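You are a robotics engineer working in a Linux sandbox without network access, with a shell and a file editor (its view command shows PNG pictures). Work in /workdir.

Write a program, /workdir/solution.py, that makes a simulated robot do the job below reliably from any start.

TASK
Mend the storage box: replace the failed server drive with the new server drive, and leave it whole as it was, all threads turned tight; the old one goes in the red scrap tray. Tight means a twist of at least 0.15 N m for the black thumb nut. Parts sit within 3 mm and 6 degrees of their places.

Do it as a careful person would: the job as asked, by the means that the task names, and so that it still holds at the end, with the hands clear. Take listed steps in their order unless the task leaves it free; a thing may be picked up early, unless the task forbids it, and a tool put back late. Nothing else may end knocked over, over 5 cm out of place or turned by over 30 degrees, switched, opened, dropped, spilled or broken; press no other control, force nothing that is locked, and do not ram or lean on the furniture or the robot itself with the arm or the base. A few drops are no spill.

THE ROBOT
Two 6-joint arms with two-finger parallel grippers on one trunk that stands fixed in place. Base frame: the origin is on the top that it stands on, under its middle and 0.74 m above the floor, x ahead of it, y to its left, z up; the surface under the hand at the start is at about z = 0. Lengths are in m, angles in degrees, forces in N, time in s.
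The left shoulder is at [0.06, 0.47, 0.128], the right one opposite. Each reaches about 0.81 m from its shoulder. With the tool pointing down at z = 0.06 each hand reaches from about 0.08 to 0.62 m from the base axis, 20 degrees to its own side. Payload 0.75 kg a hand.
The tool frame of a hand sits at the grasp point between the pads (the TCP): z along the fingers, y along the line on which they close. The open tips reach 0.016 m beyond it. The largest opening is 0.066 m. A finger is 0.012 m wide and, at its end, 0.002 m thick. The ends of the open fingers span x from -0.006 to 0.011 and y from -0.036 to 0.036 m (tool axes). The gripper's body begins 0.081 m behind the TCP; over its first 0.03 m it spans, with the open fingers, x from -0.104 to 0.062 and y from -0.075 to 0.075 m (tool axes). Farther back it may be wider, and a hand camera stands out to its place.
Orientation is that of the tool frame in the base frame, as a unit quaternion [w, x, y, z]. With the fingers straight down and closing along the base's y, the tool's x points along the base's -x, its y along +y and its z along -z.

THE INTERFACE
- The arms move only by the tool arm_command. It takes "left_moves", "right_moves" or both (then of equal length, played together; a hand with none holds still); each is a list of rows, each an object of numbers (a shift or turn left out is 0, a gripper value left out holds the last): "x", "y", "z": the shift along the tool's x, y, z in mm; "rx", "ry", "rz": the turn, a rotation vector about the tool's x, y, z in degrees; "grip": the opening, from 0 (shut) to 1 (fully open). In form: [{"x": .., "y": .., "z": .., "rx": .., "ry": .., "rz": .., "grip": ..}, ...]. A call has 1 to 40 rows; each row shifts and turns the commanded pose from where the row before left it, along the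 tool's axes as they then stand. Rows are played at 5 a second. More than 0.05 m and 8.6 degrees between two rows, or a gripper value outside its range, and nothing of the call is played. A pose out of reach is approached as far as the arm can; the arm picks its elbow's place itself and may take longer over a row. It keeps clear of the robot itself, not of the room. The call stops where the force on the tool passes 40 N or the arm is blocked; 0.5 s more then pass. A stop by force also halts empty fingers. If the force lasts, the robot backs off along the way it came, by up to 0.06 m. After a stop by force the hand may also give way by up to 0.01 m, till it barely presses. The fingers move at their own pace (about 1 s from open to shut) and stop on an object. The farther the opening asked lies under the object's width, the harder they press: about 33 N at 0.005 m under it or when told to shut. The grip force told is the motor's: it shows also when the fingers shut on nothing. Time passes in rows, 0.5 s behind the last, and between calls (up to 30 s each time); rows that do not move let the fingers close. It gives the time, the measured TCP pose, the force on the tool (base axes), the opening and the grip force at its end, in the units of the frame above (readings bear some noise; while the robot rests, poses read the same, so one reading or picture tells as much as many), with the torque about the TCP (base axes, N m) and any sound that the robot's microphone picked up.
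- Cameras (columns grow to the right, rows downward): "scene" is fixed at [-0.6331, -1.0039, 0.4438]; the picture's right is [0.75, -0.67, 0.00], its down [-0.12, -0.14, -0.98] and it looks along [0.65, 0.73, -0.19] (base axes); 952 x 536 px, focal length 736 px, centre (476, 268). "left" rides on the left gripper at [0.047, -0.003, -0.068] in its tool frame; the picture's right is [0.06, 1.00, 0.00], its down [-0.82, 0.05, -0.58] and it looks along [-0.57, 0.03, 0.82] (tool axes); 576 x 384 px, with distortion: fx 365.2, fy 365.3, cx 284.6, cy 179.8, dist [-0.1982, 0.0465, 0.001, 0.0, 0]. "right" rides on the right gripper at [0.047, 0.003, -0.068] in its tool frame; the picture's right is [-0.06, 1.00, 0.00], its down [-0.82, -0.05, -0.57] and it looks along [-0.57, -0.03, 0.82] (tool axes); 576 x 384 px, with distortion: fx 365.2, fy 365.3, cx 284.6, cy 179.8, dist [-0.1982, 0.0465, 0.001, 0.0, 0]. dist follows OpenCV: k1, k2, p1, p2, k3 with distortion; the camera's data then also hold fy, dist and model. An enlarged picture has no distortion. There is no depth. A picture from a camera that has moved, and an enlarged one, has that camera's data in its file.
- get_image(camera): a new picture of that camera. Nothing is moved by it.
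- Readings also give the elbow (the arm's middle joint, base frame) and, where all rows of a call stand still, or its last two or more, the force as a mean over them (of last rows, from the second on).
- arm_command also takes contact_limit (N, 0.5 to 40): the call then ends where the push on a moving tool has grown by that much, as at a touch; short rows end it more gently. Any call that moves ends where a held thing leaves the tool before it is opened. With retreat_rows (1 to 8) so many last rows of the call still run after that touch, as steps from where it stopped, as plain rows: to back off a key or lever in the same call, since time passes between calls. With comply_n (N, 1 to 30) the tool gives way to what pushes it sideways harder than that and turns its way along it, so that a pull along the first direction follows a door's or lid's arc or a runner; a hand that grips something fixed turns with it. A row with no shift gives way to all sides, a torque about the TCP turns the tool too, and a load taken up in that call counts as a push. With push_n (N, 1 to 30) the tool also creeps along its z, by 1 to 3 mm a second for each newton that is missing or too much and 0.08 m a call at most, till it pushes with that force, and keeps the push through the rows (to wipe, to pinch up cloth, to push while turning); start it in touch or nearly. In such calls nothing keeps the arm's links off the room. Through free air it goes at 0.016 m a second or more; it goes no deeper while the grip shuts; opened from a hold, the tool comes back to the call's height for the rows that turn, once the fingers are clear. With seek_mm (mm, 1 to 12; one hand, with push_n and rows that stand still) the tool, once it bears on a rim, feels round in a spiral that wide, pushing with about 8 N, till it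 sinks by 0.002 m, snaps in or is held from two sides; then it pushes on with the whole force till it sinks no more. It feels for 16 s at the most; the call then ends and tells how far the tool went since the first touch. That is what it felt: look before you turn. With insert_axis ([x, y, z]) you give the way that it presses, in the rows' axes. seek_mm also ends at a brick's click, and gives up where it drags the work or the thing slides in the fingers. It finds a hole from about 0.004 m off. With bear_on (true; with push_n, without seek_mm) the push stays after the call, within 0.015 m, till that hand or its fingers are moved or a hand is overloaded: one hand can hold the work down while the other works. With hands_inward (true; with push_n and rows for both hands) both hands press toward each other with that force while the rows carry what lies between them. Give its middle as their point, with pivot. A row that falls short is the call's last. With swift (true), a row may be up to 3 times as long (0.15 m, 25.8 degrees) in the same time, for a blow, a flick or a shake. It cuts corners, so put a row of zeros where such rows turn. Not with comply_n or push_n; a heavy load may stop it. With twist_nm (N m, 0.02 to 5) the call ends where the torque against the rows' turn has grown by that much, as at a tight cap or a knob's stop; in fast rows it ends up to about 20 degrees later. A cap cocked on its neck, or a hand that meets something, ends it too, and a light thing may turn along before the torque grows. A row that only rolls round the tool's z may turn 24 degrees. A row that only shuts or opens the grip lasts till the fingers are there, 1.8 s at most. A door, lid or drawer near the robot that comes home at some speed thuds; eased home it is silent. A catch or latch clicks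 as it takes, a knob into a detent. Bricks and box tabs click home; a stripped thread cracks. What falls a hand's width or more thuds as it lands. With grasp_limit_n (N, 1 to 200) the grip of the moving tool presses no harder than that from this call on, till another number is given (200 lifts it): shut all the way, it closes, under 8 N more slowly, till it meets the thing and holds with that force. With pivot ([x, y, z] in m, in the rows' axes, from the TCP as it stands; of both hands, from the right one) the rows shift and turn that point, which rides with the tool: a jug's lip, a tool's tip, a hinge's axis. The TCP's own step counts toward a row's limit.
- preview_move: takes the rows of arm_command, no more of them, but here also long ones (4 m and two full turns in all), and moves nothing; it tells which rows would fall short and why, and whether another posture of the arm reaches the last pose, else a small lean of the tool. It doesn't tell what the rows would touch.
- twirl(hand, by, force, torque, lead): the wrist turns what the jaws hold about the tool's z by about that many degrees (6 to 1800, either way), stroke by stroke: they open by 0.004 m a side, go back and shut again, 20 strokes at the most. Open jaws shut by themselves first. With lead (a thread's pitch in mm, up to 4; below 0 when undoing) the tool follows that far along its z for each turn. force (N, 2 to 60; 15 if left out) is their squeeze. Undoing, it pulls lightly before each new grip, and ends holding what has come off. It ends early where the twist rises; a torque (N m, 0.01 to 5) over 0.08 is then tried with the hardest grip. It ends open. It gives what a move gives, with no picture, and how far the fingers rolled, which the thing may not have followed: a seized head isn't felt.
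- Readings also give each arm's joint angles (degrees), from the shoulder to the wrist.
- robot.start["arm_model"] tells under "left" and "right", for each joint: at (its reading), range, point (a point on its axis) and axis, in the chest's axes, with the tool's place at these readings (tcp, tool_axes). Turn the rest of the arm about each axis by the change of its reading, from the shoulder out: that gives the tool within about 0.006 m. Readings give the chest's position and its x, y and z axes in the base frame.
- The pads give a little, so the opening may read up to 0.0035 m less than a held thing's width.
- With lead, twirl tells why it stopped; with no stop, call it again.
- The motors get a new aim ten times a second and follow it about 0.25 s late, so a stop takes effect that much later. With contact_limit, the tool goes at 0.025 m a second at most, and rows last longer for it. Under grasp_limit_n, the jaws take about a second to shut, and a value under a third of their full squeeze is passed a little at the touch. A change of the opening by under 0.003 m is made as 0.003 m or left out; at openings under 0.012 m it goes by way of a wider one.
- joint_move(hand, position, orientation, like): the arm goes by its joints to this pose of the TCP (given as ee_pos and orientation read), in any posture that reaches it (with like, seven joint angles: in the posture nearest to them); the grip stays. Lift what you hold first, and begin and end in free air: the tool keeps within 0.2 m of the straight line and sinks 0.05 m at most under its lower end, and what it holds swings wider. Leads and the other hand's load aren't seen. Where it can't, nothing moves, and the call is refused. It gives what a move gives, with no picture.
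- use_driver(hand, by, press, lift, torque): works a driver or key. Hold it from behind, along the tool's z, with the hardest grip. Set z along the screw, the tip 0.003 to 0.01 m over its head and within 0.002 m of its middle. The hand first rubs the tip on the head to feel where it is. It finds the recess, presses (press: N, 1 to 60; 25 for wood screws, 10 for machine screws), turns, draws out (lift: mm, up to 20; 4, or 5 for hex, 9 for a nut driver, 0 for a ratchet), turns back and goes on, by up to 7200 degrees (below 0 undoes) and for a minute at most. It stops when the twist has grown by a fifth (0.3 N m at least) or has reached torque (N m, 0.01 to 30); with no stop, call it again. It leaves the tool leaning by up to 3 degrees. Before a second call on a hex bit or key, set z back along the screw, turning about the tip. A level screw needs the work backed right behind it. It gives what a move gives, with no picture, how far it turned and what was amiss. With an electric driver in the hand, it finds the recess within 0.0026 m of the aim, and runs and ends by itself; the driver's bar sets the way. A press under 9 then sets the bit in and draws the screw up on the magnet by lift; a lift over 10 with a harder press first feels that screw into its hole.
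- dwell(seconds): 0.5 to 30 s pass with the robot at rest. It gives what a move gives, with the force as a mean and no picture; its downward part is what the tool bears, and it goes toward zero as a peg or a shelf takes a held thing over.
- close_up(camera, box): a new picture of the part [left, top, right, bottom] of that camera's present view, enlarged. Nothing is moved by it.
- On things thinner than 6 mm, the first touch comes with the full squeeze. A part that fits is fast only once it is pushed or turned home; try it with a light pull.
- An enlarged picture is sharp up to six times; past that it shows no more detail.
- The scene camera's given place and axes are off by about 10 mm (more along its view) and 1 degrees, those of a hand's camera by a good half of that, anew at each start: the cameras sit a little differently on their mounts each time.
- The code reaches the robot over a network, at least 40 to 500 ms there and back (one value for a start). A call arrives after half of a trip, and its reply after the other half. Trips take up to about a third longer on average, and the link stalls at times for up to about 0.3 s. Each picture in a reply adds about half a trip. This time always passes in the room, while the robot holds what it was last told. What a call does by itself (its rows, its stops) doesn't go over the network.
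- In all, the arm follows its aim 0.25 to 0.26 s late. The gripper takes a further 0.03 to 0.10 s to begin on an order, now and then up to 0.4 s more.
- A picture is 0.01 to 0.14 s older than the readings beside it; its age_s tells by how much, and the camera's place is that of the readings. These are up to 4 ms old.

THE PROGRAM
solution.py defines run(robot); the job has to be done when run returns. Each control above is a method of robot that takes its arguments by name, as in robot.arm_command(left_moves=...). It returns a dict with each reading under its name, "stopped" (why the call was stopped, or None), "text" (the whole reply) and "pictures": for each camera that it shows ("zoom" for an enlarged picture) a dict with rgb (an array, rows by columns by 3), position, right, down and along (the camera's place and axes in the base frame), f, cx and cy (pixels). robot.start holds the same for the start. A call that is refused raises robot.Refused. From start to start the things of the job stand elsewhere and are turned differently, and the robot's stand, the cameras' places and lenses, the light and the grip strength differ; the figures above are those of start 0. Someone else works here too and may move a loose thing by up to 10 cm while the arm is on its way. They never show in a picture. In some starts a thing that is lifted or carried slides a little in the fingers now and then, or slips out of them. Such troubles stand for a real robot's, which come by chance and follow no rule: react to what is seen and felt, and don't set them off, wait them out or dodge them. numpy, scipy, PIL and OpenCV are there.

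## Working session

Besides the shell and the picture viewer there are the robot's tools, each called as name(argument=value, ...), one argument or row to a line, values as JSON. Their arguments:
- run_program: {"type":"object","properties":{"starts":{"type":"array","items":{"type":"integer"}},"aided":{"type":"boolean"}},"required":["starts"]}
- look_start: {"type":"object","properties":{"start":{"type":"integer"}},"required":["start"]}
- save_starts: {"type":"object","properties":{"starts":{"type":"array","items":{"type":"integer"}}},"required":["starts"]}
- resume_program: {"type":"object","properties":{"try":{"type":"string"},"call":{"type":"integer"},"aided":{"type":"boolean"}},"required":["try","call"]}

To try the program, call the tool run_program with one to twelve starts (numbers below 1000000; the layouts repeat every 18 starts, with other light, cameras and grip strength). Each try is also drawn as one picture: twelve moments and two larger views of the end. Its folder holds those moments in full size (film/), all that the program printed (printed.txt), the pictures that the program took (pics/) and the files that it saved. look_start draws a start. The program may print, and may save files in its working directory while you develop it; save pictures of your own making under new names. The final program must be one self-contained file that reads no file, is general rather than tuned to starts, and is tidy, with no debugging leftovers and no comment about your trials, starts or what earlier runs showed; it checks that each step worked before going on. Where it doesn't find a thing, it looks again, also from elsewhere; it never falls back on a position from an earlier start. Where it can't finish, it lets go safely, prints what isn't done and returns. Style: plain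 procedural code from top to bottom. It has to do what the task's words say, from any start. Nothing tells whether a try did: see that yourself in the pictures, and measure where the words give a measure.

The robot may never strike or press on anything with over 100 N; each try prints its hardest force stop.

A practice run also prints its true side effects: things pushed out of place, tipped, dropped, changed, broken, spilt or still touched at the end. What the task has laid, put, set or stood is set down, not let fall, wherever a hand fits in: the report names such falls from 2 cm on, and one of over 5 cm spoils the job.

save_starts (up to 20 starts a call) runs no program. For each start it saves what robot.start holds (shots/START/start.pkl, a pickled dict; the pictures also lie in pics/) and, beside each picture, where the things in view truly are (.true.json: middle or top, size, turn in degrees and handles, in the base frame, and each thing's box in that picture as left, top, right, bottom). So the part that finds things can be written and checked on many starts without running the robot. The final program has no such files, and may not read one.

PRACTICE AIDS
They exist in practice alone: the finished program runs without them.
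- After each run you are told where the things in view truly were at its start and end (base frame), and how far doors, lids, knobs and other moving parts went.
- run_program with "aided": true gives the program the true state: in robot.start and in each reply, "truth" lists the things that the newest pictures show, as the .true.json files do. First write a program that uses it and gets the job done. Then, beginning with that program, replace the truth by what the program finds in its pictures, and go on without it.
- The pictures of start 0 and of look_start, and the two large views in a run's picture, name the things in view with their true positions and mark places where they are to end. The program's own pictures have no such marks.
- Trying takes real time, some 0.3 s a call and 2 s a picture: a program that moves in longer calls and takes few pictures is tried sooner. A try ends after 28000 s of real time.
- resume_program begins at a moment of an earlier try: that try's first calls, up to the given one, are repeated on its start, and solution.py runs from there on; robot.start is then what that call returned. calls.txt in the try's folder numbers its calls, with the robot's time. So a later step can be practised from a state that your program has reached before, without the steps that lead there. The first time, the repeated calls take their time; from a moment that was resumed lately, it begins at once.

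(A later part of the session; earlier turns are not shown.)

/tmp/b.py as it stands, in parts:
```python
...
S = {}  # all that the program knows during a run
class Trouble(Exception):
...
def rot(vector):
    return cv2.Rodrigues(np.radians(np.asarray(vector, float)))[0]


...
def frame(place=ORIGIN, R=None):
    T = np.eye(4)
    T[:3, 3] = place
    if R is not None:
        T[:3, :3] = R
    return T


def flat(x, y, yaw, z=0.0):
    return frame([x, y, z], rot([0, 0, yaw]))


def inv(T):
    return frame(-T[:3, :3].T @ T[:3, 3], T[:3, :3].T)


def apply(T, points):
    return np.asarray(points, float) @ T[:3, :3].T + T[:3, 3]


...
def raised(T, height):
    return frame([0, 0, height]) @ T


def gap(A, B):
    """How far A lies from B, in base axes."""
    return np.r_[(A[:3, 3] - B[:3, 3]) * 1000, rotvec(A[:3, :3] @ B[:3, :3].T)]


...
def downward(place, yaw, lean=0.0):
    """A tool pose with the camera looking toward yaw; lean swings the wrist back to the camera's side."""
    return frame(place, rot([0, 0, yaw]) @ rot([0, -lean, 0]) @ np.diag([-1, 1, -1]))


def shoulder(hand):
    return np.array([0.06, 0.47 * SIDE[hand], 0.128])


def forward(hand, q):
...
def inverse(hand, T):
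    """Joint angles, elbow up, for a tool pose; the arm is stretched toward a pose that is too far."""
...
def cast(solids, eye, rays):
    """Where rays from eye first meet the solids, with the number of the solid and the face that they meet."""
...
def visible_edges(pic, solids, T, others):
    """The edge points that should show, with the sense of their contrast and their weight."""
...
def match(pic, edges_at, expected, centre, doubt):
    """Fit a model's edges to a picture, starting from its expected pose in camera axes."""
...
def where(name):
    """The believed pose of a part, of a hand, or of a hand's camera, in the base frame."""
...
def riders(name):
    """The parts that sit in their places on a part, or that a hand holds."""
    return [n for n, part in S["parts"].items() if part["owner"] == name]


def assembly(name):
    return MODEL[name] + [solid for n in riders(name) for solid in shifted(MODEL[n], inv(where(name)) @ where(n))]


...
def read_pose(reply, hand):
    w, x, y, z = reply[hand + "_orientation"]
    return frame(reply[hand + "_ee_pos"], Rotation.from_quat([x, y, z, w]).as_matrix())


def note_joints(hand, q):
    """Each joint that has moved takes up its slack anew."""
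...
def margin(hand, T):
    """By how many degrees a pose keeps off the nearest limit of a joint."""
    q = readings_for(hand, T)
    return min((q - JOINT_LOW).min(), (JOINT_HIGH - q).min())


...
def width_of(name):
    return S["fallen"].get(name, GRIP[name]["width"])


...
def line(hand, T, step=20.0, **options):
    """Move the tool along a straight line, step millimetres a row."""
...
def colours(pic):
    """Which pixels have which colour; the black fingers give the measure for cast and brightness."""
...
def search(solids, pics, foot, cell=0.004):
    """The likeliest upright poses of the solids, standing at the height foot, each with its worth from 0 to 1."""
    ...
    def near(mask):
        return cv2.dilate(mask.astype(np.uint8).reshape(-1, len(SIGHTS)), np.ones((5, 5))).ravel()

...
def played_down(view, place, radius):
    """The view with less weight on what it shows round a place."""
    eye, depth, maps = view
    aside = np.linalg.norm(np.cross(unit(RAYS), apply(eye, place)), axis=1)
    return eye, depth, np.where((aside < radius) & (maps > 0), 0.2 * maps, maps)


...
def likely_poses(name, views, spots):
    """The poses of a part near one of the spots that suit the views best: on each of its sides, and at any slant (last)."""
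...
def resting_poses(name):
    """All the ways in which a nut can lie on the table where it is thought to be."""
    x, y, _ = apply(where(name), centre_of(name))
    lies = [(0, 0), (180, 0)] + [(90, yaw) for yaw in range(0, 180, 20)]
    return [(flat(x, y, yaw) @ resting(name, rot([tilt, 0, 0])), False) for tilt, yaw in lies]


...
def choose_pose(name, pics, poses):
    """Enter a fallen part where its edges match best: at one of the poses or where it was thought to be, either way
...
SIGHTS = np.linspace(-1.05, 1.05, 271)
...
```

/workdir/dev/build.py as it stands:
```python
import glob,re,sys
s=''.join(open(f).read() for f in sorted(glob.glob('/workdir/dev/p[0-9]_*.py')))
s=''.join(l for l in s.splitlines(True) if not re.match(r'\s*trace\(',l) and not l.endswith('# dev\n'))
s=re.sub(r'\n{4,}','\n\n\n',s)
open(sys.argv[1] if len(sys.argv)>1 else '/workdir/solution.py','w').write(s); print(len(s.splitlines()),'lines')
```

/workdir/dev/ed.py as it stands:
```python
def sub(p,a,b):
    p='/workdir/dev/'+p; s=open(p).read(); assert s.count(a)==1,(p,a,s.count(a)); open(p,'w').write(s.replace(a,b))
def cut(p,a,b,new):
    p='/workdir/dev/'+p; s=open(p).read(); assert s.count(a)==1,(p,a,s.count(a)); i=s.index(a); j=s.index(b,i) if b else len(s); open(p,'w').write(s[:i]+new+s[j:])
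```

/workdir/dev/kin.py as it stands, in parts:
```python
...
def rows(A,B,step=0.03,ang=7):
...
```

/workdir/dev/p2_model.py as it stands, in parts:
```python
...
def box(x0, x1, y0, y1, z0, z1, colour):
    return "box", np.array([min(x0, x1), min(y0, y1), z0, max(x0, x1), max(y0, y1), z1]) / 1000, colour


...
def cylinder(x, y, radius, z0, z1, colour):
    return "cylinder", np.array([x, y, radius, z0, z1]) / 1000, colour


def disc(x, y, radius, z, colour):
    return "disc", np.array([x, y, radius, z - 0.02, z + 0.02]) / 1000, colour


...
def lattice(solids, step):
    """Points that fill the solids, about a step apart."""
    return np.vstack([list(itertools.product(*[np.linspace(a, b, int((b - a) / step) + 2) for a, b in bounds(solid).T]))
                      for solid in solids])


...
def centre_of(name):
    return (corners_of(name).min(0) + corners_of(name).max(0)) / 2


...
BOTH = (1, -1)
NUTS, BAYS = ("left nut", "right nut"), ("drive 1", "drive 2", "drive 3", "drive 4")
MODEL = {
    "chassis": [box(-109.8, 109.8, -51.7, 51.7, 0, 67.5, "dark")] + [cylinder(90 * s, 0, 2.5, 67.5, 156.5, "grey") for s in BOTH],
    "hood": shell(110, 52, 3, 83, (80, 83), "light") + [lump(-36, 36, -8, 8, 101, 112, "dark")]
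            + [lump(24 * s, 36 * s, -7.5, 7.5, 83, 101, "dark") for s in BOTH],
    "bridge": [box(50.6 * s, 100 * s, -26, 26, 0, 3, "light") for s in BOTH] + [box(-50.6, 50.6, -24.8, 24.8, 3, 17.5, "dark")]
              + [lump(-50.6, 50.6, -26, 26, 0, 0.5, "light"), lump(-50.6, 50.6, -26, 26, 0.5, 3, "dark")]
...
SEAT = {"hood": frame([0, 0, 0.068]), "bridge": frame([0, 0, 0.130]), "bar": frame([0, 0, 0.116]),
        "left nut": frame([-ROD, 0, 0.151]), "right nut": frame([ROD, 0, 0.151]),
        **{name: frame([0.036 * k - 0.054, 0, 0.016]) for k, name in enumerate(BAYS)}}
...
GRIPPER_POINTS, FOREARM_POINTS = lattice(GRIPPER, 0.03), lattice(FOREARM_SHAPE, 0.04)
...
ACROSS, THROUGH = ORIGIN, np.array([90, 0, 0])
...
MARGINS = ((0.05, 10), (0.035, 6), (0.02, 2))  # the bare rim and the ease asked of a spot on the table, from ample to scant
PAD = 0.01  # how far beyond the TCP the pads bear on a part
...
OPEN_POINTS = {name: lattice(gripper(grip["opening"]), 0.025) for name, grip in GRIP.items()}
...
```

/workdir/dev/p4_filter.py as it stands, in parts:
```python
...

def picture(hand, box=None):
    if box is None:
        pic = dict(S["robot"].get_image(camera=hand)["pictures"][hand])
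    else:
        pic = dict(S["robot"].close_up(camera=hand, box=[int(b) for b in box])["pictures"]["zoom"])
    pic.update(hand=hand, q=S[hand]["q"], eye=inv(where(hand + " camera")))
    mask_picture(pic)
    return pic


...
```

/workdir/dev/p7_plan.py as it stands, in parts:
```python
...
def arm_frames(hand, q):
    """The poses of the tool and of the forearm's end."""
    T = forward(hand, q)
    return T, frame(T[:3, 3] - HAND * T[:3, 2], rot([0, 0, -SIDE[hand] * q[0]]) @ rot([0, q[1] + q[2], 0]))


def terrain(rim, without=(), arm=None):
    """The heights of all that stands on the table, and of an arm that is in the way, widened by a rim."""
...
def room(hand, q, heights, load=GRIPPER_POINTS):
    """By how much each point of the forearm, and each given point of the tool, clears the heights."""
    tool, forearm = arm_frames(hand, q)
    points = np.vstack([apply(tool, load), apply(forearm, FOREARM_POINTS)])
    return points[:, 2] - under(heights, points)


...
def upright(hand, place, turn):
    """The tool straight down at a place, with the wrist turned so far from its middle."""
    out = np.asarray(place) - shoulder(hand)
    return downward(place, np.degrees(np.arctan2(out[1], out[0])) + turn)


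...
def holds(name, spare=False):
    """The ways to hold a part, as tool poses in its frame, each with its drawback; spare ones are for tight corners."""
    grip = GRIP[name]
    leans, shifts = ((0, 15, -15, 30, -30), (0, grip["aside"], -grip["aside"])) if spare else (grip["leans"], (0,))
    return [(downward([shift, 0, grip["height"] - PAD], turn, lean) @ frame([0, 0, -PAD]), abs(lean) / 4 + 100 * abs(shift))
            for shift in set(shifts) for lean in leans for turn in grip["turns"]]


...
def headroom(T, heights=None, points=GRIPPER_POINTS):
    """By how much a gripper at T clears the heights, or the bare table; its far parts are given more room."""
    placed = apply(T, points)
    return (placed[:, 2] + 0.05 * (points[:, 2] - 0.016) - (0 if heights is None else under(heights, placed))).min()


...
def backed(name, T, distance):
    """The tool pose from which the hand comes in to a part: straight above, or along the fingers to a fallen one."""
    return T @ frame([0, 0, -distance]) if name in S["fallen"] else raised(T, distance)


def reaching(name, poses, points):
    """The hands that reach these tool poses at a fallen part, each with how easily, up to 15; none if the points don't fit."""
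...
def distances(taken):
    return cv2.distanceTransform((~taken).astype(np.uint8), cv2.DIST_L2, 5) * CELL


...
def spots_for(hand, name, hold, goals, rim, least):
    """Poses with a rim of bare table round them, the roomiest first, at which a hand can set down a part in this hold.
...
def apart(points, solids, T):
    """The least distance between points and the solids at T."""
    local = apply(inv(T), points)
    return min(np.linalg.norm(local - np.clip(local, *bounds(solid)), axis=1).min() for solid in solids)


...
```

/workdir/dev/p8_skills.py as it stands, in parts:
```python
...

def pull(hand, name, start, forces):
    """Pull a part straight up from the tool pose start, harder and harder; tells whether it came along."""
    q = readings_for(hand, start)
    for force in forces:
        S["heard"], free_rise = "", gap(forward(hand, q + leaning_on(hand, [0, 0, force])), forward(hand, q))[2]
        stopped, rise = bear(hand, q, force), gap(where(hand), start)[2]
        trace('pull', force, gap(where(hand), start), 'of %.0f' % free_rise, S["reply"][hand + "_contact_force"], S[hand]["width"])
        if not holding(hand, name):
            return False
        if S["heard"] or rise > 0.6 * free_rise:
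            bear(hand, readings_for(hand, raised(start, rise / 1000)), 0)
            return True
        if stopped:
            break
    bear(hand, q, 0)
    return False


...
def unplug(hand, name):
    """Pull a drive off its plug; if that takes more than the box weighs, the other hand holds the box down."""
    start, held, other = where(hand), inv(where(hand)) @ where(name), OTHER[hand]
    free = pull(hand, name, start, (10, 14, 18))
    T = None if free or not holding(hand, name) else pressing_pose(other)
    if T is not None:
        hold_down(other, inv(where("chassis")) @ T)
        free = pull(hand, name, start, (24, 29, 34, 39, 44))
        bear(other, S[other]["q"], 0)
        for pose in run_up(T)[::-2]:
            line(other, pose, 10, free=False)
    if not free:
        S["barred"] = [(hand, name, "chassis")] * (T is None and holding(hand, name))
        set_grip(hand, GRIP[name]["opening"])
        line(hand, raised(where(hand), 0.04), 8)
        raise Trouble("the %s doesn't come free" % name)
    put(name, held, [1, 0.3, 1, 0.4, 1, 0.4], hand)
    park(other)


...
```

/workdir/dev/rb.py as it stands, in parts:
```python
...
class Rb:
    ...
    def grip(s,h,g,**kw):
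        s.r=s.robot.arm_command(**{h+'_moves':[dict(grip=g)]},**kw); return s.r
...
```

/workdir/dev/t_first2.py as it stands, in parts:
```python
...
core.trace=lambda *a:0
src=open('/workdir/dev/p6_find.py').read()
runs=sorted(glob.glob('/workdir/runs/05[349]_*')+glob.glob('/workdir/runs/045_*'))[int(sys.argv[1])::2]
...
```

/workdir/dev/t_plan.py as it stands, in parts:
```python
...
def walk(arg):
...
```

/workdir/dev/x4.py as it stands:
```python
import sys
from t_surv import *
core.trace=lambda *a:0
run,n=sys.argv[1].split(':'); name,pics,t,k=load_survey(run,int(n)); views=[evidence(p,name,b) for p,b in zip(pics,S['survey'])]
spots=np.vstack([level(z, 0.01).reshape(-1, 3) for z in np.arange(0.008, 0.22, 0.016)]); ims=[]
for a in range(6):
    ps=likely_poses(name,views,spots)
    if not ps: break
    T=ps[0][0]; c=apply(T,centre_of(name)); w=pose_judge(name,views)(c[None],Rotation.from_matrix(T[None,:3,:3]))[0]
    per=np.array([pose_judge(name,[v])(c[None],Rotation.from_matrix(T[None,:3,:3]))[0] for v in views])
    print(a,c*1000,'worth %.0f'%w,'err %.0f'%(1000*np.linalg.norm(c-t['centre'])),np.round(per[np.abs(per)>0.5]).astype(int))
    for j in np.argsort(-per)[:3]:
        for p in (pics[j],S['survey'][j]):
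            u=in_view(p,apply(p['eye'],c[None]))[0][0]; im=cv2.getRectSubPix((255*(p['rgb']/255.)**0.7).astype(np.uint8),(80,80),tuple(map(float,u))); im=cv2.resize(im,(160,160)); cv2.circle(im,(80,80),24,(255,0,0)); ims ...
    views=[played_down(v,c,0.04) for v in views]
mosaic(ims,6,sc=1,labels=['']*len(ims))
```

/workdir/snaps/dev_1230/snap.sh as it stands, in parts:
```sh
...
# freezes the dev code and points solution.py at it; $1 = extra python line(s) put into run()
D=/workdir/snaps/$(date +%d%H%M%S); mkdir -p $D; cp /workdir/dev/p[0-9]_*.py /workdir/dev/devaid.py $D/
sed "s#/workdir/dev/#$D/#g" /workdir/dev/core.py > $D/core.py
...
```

```bash
cd /workdir/dev; cat > /tmp/fix.py <<'EOF'
import glob
R={}
def r(f,n,t): R[f,n]=t.strip('\n')
r('p2_mo',74,'''
    return np.vstack([lattice([(kind, g)], 1) if len(g) == 6
                      else [np.r_[p, z] for p in g[:2] + g[2] * ring for z in g[3:]]''')
r('p2_mo',90,'''
    "chassis": [box(-109.8, 109.8, -51.7, 51.7, 0, 67.5, "dark")]
               + [cylinder(90 * s, 0, 2.5, 67.5, 156.5, "grey") for s in BOTH],''')
r('p2_mo',93,'''
    "bridge": [box(50.6 * s, 100 * s, -26, 26, 0, 3, "light") for s in BOTH]
              + [box(-50.6, 50.6, -24.8, 24.8, 3, 17.5, "dark")]''')
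r('p2_mo',95,'''
              + [disc(26 * s, 0, 5.3, 17.6, "light") for s in BOTH]
              + [cylinder(90 * s, 0, 7.9, 3, 18, "light") for s in BOTH],''')
r('p2_mo',112,'''# How each part is taken: the grasp point's height over its foot, the tool's turns and leans, how far off the middle''')
r('p2_mo',115,'''
    "hood": dict(height=0.103, turns=(0, 180), leans=DEEP, aside=0, opening=0.045, width=0.0147, lift=0.10),''')
r('p2_mo',116,'''
    "bridge": dict(height=0.0195, turns=(0, 180), leans=SLIGHT, aside=0.026, opening=0.066, width=0.05, lift=0.04),''')
r('p2_mo',117,'''
    "bar": dict(height=0.0185, turns=(0, 180), leans=SLIGHT, aside=0.06, opening=0.04, width=0.023, lift=0.055),''')
r('p2_mo',114,'''
SLIGHT, DEEP = (0, 10, -10), (0, 10, 20, 30, -10)
GRIP = {''')
r('p2_mo',118,'''
    **{name: dict(height=0.096, turns=(90, -90), leans=DEEP, aside=0, opening=0.024, width=0.0145, lift=0.11)''')
r('p2_mo',123,'''# For a fallen part: where it may be pinched (a point, the turn from its y to the line between the pads, the width),''')
r('p2_mo',127,'''
    "hood": [([0, 0, 106.5], [turn, 0, 0], 14) for turn in (0, 25, -25, 60, -60)]
            + [([0, 50.5 * s, 14], ACROSS, 2) for s in BOTH],''')
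r('p2_mo',128,'''
    "bridge": [([x, 0, 9.5], ACROSS, 50) for x in (0, 35, -35)]
              + [([26 * s, 16 * t, 9], THROUGH, 17) for s in BOTH for t in BOTH],''')
r('p2_mo',131,'''
    **{name: [([0, y, z], [0, 0, 90], 14.5) for y in (0, 21, -21) for z in (14, 50, 86)]
       for name in ("old drive", "new drive")},''')
r('p2_mo',132,'''
    **{name: [([0, 0, z], [0, 0, turn], 22) for z in (6.5, 9) for turn in range(0, 180, 30)]
             + [([0, 0, 7.5], THROUGH, 14)]''')
r('p2_mo',138,'''MARGINS = ((0.05, 10), (0.035, 6), (0.02, 2))  # the bare rim and the ease asked of a spot, from ample to scant''')
r('p3_se',158,'''
        parents = best[rng.integers(len(best), size=2500)]
        tries = np.vstack([best, parents + rng.normal(size=(2500, 6)) * scatter @ axes])''')
r('p5_mo',27,'''
        miss = gap(read_pose(reply, hand), forward(hand, q))
        note_joints(hand, q + np.linalg.solve(J.T @ J + 2 * np.eye(6), J.T @ miss))''')
r('p5_mo',34,'''
    S.update(robot=robot, x=np.zeros(0), P=np.zeros((0, 0)), block={}, parts={}, heard="", seat=dict(SEAT))
    S["running"] = {}  # for each hand and nut, the twists read while the thread ran freely
    S["barred"] = []  # the hands that are not to try a part again''')
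r('p5_mo',84,'''
    width = S[hand]["width"]
    return width > 0.0005 and abs(width - width_of(name)) < (0.007 if name in S["fallen"] else 0.004)''')
r('p5_mo',156,'''
    steps = [np.linalg.norm(gap(forward(hand, a), forward(hand, b)).reshape(2, 3), axis=1)
             for a, b in zip(fine, fine[1:])]''')
r('p5_mo',159,'''
    marks = np.r_[0.3, np.arange(1, n), n - 0.3, n] / n * rows[-1]
    path = np.array([np.interp(marks, rows, joint) for joint in fine.T]).T''')
r('p6_fi',38,'''
    x, y = np.meshgrid(*[np.arange(a.min() - 0.016, a.max() + 0.016, 0.002) for a in corners.T[:2]])''')
r('p6_fi',39,'''
    rays = np.c_[x.ravel(), y.ravel(), np.full(x.size, -1000.0)]
    which = cast(solids, np.array([0, 0, 1000.0]), rays)[1].reshape(x.shape)''')
r('p6_fi',45,'''
        inside, outside = [a & (cv2.dilate(b.astype(np.uint8), np.ones((15, 15))) > 0)
                           for a, b in ((own, strange), (strange, own))]''')
r('p6_fi',101,'''
    poses = [found for foot in feet for found in search(assembly(name), pics, foot)]
    poses.sort(key=lambda found: -found[0])''')
r('p6_fi',116,'''    """How many more pictures show print on one of a drive's broad faces than show it plain; far ones count less."""''')
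r('p6_fi',121,'''
            shades = pic["rgb"][tuple(u[seen, ::-1].round().astype(int).T)]
            shades = np.log((shades + 6.0) / (S[pic["hand"]]["black"] + 6))''')
r('p6_lo',7,'''
# The directions in a part that may point up when it has come to rest; at 146 degrees the hood lies on its handle.
UPS = [rot([turn, 0, 0])[2] for turn in (0, 90, 146, 180)] + [np.array([1.0, 0, 0])]''')
r('p6_lo',28,'''    """For each line of sight: how far the known things are, and whether it speaks for each colour (1) or against (-1).''')
r('p6_lo',30,'''    What else stands on the table is told by an earlier picture from the same place, else by the map with a rim.''')
r('p6_lo',37,'''
        cells = tuple(u[:, ::-1].round().astype(int).T)
        return {colour: mask[cells] & seen for colour, mask in colours(pic).items()}, seen''')
r('p6_lo',47,'''
        depth[hit] = reach[hit]
        known[hit] = np.where(face == 2, np.array([solid[2] for solid in solids])[which], "grey")[hit]''')
r('p6_lo',59,'''
        unexplained = 1.0 - near(np.isin(known, alike))
        maps.append(stands_out + np.where(shows[colour], unexplained, -1.0 * (definite & ~shaded)))''')
r('p6_lo',61,'''
        crowds = [cv2.blur(np.maximum(m, 0).reshape(-1, len(SIGHTS)), (21, 21)).ravel() for m in maps]
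        maps = [m * np.where(m > 0, 1.3 - 1.5 * crowd, 0.7) for m, crowd in zip(maps, crowds)]''')
r('p6_lo',68,'''
    sights = points[..., :2] / np.maximum(points[..., 2:], 0.01)
    cells = ((sights - SIGHTS[[0, 40]]) / (SIGHTS[1] - SIGHTS[0]) + 0.5).astype(int)''')
r('p6_lo',81,'''    """A function that tells, for many centres and turns of a part, how well it explains what is new in the views."""''')
r('p6_lo',100,'''    """The poses of a part near the spots that suit the views best: on each of its sides, and free, at any slant."""''')
r('p6_lo',111,'''
        places = spots[(len(spots) * rng.random(1500)**2).astype(int)]
        places = places - turns.apply(rng.choice(points, 1500) * rng.random((1500, 1)))''')
r('p6_lo',135,'''
    aside = np.linalg.norm(apply(A, centre_of(name)) - apply(B, centre_of(name)))
    return same and A[:3, 2] @ B[:3, 2] > 0.98 and aside < 0.008''')
r('p6_lo',164,'''
        # A nut's collar adds only faint edges, so for a nut their number tells more than their share.
        worth = trust * (counts.sum() * shares.mean()**0.1 if name in NUTS else shares.mean())''')
r('p6_lo',176,'''
    expected = pic["eye"] @ where(name)
    found = match(pic, lambda T: visible_edges(pic, solids, T, others), expected, centre_of(name), np.eye(6) / 2)''')
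r('p7_pl',43,'''
    held = [apply(inv(where(hand)) @ where(name), lattice(MODEL[name], 0.025)) for name in riders(hand)]
    return np.vstack([GRIPPER_POINTS] + held)''')
r('p7_pl',64,'''
        free = (margin(hand, T) > 1 and room(hand, inverse(hand, T), heights, load).min() > 0.02 for T in poses)
        if cost < best[0] and all(free):''')
r('p7_pl',153,'''
    return [(downward([shift, 0, grip["height"] - PAD], turn, lean) @ frame([0, 0, -PAD]),
             abs(lean) / 4 + 100 * abs(shift))''')
r('p7_pl',165,'''    """The ways to pinch a fallen part: tool poses in its frame, each with the width there and the gripper's points."""''')
r('p7_pl',170,'''
            hold = frame(np.array(point) / 1000, rot(turn) @ rot([0, lean, 0]))
            hold = hold @ flat(0, 0, back, -PAD) @ frame([-0.002, 0, 0])''')
r('p7_pl',188,'''    """How a part in this hold is best let go on the table, and its worth, which is the more the nearer to upright.''')
r('p7_pl',211,'''
    poses = T, raised(T, GRIP[name]["lift"] if in_box else lift), backed(name, T, 0.04)
    reach = min([margin(hand, pose) for pose in poses] + [15])''')
r('p7_pl',212,'''
    if reach < 0:
        return reach
    return min(reach, 1000 * room(hand, inverse(hand, T), maps[int(in_box)], OPEN_POINTS[name]).min())''')
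r('p7_pl',221,'''    """The hands that reach these tool poses at a fallen part, each with its ease; none if the points don't fit."""''')
r('p7_pl',223,'''
    if (headroom(poses[0], S["heights"], points) < -0.001
            or any(apart(placed, MODEL[n], where(n)) < 0.002 for n in others)):''')
r('p7_pl',227,'''
        reach = min(min(margin(hand, T), 1000 * room(hand, inverse(hand, T), heights, points[:0]).min(), 15)
                    for T in poses)''')
r('p7_pl',228,'''
        if reach > 1 and np.linalg.norm((wrist - shoulder(hand))[:2]) > 0.2:  # nearer in, it meets the arm's foot''')
r('p7_pl',234,'''    """The hand, hold and width with which a fallen part is best taken, to set it down nearer to upright; or None."""''')
r('p7_pl',238,'''
        poses = T, backed(name, T, 0.04), raised(T, 0.04)
        for hand, reach in reaching(name, poses, points) if headroom(T) > -0.01 else ():''')
r('p7_pl',250,'''
    top = np.r_[corners.mean(0)[:2], corners[:, 2].max()]
    space = distances(terrain(0, [name]) > corners[:, 2].min() + 0.004)''')
r('p7_pl',268,'''    """The places on the table that a hand reaches, the roomiest first, and a map of the bare table round each."""''')
r('p7_pl',311,'''
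    hold = holds(name)[0][0]
    counts = [len(list(itertools.islice(spots_for(hand, name, hold, (), *margins), 50))) for margins in MARGINS]''')
r('p7_pl',325,'''
            if start <= 1 or (hand, name, S["parts"][name]["owner"]) in S["barred"]:
                continue
            for goal in goals or [pose]:''')
r('p7_pl',347,'''    """Where a hand's shut fingertips best hold the box down, on a sound drive or a wall, while the other pulls."""''')
r('p7_pl',361,'''
            clear = (room(hand, inverse(hand, pose), heights, shut).min() > 0 for pose, heights in zip(way, maps))
            if reach > 2 and all(clear):''')
r('p7_pl',362,'''
                own = [apply(pose, shut) for pose in way]
                own.append(apply(arm_frames(hand, inverse(hand, T))[1], FOREARM_POINTS))''')
r('p8_sk',119,'''
            matches = pics and (choose_pose(name, close, poses)
                                or name in NUTS and choose_pose(name, close, resting_poses(name)))''')
r('p8_sk',127,'''
        views, changes = ([played_down(view, place, 0.04 * bool(attempt)) for view in group]
                          for group in (views, changes))''')
r('p8_sk',128,'''
        within = spots[away < (2 if attempt else 0.25)]
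        for pose, _ in likely_poses(name, changes + views * (attempt % 2 == 0), within)[:1]:''')
r('p8_sk',134,'''    """Bring the other hand to where it sees both the box and the part held over it, along an axis of the box."""''')
r('p8_sk',148,'''    """Measure anew how a part sits in the fingers; the cameras of these hands look at it, and at the box if near."""''')
r('p8_sk',266,'''    """Take a part and lift it clear; one that fell may be caught on the box, and is lifted the more gently."""''')
r('p8_sk',279,'''
        rise = max(top - where(hand)[2, 3], 0.01)
        stopped = line(hand, raised(where(hand), rise), 5, free=False, contact_limit=limit)''')
r('p8_sk',316,'''    """Lower a part that leans on one end, in an arc about that end; it turns between the pads meanwhile."""''')
r('p8_sk',377,'''    """Find a fallen part and move it, by stages if need be, till it stands on the bare table or lies in its place."""''')
r('p8_sk',630,'''
            for x, y in ((0, 0), (-0.02, -0.035), (-0.02, 0.035), (0.02, -0.035), (0.02, 0.035))
            for yaw in range(0, 360, 45)]''')
for f in glob.glob('p[0-9]_*.py'):
    L=open(f).read().split('\n')
    for (p,n),t in R.items():
        if p==f[:5]: L[n-1]=t
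    open(f,'w').write('\n'.join(L))
EOF
sed -n 112,118p p2_model.py | cut -c1-60; python3 /tmp/fix.py; python3 build.py /tmp/b.py; awk 'length>120{print FILENAME": "FNR": "$0}' /tmp/b.py; python3 -c "import ast;ast.parse(open('/tmp/b.py').read())"; diff ../snaps/before_wrap/p7_plan.py p7_plan.py | grep -A12 "^325\|^211"; sed -n 113,125p p2_model.py; grep -n "def ease" -A12 p7_plan.py
```

```text
# How each part is taken: the grasp point's height over its 
# it may be held at need, the opening before the grip, the w
GRIP = {
    "hood": dict(height=0.103, turns=(0, 180), leans=(0, 10,
    "bridge": dict(height=0.0195, turns=(0, 180), leans=(0, 
    "bar": dict(height=0.0185, turns=(0, 180), leans=(0, 10,
    **{name: dict(height=0.096, turns=(90, -90), leans=(0, 1
2384 lines
211,212c215,219
<     reach = min(margin(hand, T), margin(hand, raised(T, GRIP[name]["lift"] if in_box else lift)), margin(hand, backed(name, T, 0.04)), 15)
<     return reach if reach < 0 else min(reach, 1000 * room(hand, inverse(hand, T), maps[int(in_box)], OPEN_POINTS[name]).min())
---
>     poses = T, raised(T, GRIP[name]["lift"] if in_box else lift), backed(name, T, 0.04)
>     reach = min([margin(hand, pose) for pose in poses] + [15])
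>     if reach < 0:
>         return reach
>     return min(reach, 1000 * room(hand, inverse(hand, T), maps[int(in_box)], OPEN_POINTS[name]).min())
221c228
<     """The hands that reach these tool poses at a fallen part, each with how easily, up to 15; none if the points don't fit."""
---
>     """The hands that reach these tool poses at a fallen part, each with its ease; none if the points don't fit."""
--
325c337,339
<             for goal in (goals or [pose]) if start > 1 and (hand, name, S["parts"][name]["owner"]) not in S["barred"] else ():
---
>             if start <= 1 or (hand, name, S["parts"][name]["owner"]) in S["barred"]:
>                 continue
>             for goal in goals or [pose]:
347c361
<     """Where a hand's shut fingertips best hold the box down, on a sound drive or an end wall, while the other hand pulls."""
---
>     """Where a hand's shut fingertips best hold the box down, on a sound drive or a wall, while the other pulls."""
361,362c375,378
<             if reach > 2 and all(room(hand, inverse(hand, pose), heights, shut).min() > 0 for pose, heights in zip(way, maps)):
<                 own = [apply(pose, shut) for pose in way] + [apply(arm_frames(hand, inverse(hand, T))[1], FOREARM_POINTS)]
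GRIPPER, FOREARM_SHAPE = gripper(FULL_OPENING), [box(-35, 35, -35, 35, -300, 30, "dark")]
GRIPPER_POINTS, FOREARM_POINTS = lattice(GRIPPER, 0.03), lattice(FOREARM_SHAPE, 0.04)

# How each part is taken: the grasp point's height over its foot, the tool's turns and leans, how far off the middle
# it may be held at need, the opening before the grip, the width in it, and the lift that frees the part from the box.
SLIGHT, DEEP = (0, 10, -10), (0, 10, 20, 30, -10)
GRIP = {
    "hood": dict(height=0.103, turns=(0, 180), leans=DEEP, aside=0, opening=0.045, width=0.0147, lift=0.10),
    "bridge": dict(height=0.0195, turns=(0, 180), leans=SLIGHT, aside=0.026, opening=0.066, width=0.05, lift=0.04),
    "bar": dict(height=0.0185, turns=(0, 180), leans=SLIGHT, aside=0.06, opening=0.04, width=0.023, lift=0.055),
    **{name: dict(height=0.096, turns=(90, -90), leans=DEEP, aside=0, opening=0.024, width=0.0145, lift=0.11)
       for name in ("old drive", "new drive")},
    **{name: dict(height=0.0195, turns=range(0, 360, 30), leans=(0,), aside=0, opening=0.04, width=0.022, lift=0.02)
212:def ease(hand, name, pose, hold, maps, lift=0.05):
213-    """How easily a hand holds a part at a pose and lifts it from there, up to 15; at 0 it only just can."""
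214-    T, in_box = pose @ hold, pose[2, 3] > 0.012 and name not in S["fallen"]
215-    poses = T, raised(T, GRIP[name]["lift"] if in_box else lift), backed(name, T, 0.04)
216-    reach = min([margin(hand, pose) for pose in poses] + [15])
217-    if reach < 0:
218-        return reach
219-    return min(reach, 1000 * room(hand, inverse(hand, T), maps[int(in_box)], OPEN_POINTS[name]).min())
220-
221-
222-def backed(name, T, distance):
223-    """The tool pose from which the hand comes in to a part: straight above, or along the fingers to a fallen one."""
224-    return T @ frame([0, 0, -distance]) if name in S["fallen"] else raised(T, distance)
```

```bash
cd /workdir/dev; python3 - <<'E'
from ed import sub
sub('p2_model.py','SLIGHT, DEEP = (0, 10, -10), (0, 10, 20, 30, -10)\n','')
sub('p2_model.py','# How each part is taken:','SLIGHT, DEEP = (0, 10, -10), (0, 10, 20, 30, -10)  # the leans that the tool may take\n# How each part is taken:')
E
python3 build.py /tmp/b.py; python3 - <<'E'
import ast
t=ast.parse(open('/tmp/b.py').read()); fn={n.name for n in t.body if isinstance(n,ast.FunctionDef)}
for n in t.body:
    if isinstance(n,ast.FunctionDef):
        s={m.id for m in ast.walk(n) if isinstance(m,ast.Name) and isinstance(m.ctx,ast.Store)}|{m.arg for m in ast.walk(n) if isinstance(m,ast.arg)}
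        if s&fn: print(n.name,s&fn)
E
```

```text
2384 lines
match {'pull'}
absorb {'pull'}
picture {'box'}
note_joints {'travel'}
settle {'attempt'}
search {'alike'}
label_votes {'vote'}
evidence {'alike'}
likely_poses {'value'}
route {'attempt'}
find_fallen {'attempt'}
put_on {'attempt'}
start_nut {'attempt'}
fit_new_drive {'attempt'}
```

```bash
cd /workdir/dev; python3 - <<'E'
import re,glob
from ed import sub
def infn(f,fn,a,b):
    s=open(f).read(); i=s.index('\ndef '+fn+'('); m=re.search(r'\n\n\n|\Z',s[i+1:]); j=i+1+m.start()
    body=re.sub(r'(?<![\w"])'+a+r'(?![\w"(])',b,s[i:j]); open(f,'w').write(s[:i]+body+s[j:])
# the skill 'pull' and the step runner 'attempt' get names of their own
for f in ('p8_skills.py',):
    s=open(f).read(); s=s.replace('def pull(','def pull_up(').replace('= pull(hand','= pull_up(hand'); open(f,'w').write(s)
for f in ('p9_job.py','devaid.py'):
    s=open(f).read(); s=re.sub(r'\battempt\(','carry_out(',s); open(f,'w').write(s)
sub('p4_filter.py','def picture(hand, box=None):\n    if box is None:','def picture(hand, window=None):\n    if window is None:')
sub('p4_filter.py','for b in box])','for b in window])')
infn('p5_move.py','note_joints','travel','turned')
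infn('p6_find.py','search','alike','similar'); infn('p6_find.py','label_votes','vote','verdict')
infn('p6_lost.py','evidence','alike','similar'); infn('p6_lost.py','likely_poses','value','most')
E
grep -n "pull_up\|carry_out" p[0-9]_*.py; grep -n "def note_joints" -A8 p5_move.py; grep -n "verdict\|similar\|most " p6_*.py; python3 build.py /tmp/b.py;  awk 'length>120{print FILENAME": "FNR": "$0}' /tmp/b.py; grep -n "^def picture" -A9 p4_filter.py; cd ..; dev/snap.sh
```

```text
p8_skills.py:203:def pull_up(hand, name, start, forces):
p8_skills.py:235:    free = pull_up(hand, name, start, (10, 14, 18))
p8_skills.py:239:        free = pull_up(hand, name, start, (24, 29, 34, 39, 44))
p9_job.py:78:def carry_out(step, *args):
p9_job.py:109:        if not carry_out(step, *args):
11:def note_joints(hand, q):
12-    """Each joint that has moved takes up its slack anew."""
13-    turned = np.abs(q - S[hand].get("q", q))
14-    moved = S["block"][hand + " slack"][turned > 0.12]
15-    S["P"][moved], S["P"][:, moved], S["x"][moved] = 0, 0, 0
16-    loosen(hand + " slack", SLACK * (turned > 0.12))
17-    loosen(hand + " offset", 0.06 * SLACK * np.sqrt(turned.max()))
18-    S[hand]["q"] = q
19-
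p6_find.py:74:        similar = np.abs((yaws - yaws[k] + 90) % 180 - 90) < 30
p6_find.py:75:        worth[similar[:, None, None] & (np.linalg.norm(ground - ground[i, j], axis=2) < 0.05)] = 0
p6_find.py:127:            verdict = 1 if contrast > 0.4 else -1 if contrast < 0.25 and np.median(shades) < 0.5 else 0
p6_find.py:128:            votes += verdict * (1 if np.linalg.norm(eye) < 0.38 else 0.4)
p6_lost.py:60:        similar = ("dark", "grey", "light") if colour == "grey" else (colour, "grey")[:1 + (colour in ("dark", "light"))]
p6_lost.py:62:        unexplained = 1.0 - near(np.isin(known, similar))
p6_lost.py:129:    return [(T, free) for most, T, free in found if most > max(0.75 * found[0][0], 2)]
2384 lines
/tmp/b.py: 1088:         similar = ("dark", "grey", "light") if colour == "grey" else (colour, "grey")[:1 + (colour in ("dark", "light"))]
106:def picture(hand, window=None):
107-    if window is None:
108-        pic = dict(S["robot"].get_image(camera=hand)["pictures"][hand])
109-    else:
110-        pic = dict(S["robot"].close_up(camera=hand, box=[int(b) for b in window])["pictures"]["zoom"])
111-    pic.update(hand=hand, q=S[hand]["q"], eye=inv(where(hand + " camera")))
112-    mask_picture(pic)
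113-    return pic
114-
115-
/workdir/snaps/29215421
```

```bash
cd /workdir/dev; export OMP_NUM_THREADS=1 OPENBLAS_NUM_THREADS=1; python3 - <<'E'
from ed import sub
sub('p6_lost.py','''("dark", "grey", "light") if colour == "grey" else (colour, "grey")[:1 + (colour in ("dark", "light"))]''','''[colour] + {"grey": ["dark", "light"], "dark": ["grey"], "light": ["grey"]}.get(colour, [])''')
E
timeout 500 python3 t_case.py 069 nut 2>&1 | tail -5; timeout 300 python3 x4.py 067_start126:42 | head -2; cd ..; dev/snap.sh
```

```text
069_146:049 left nut ok  tilt 179/0 [4.2867 1.8779 0.3486] agree [74 69 64 57] 10s
069_146:062 left nut ok  tilt 89/90 [4.0103 2.3969 0.5737] agree [77 97 64 81] 9s
069_146:075 left nut ok  tilt 0/0 [ 4.388   2.8238 -0.3729] agree [73 77 70 78] 9s
0 [ 172.9366 -488.1024   10.1565] worth 83 err 3 [11 17 15 15  8 16]
1 [ 534.4909 -210.5351   48.27  ] worth -12 err 460 [ 24  22 -16 -17 -12 -13]
/workdir/snaps/29215525
```

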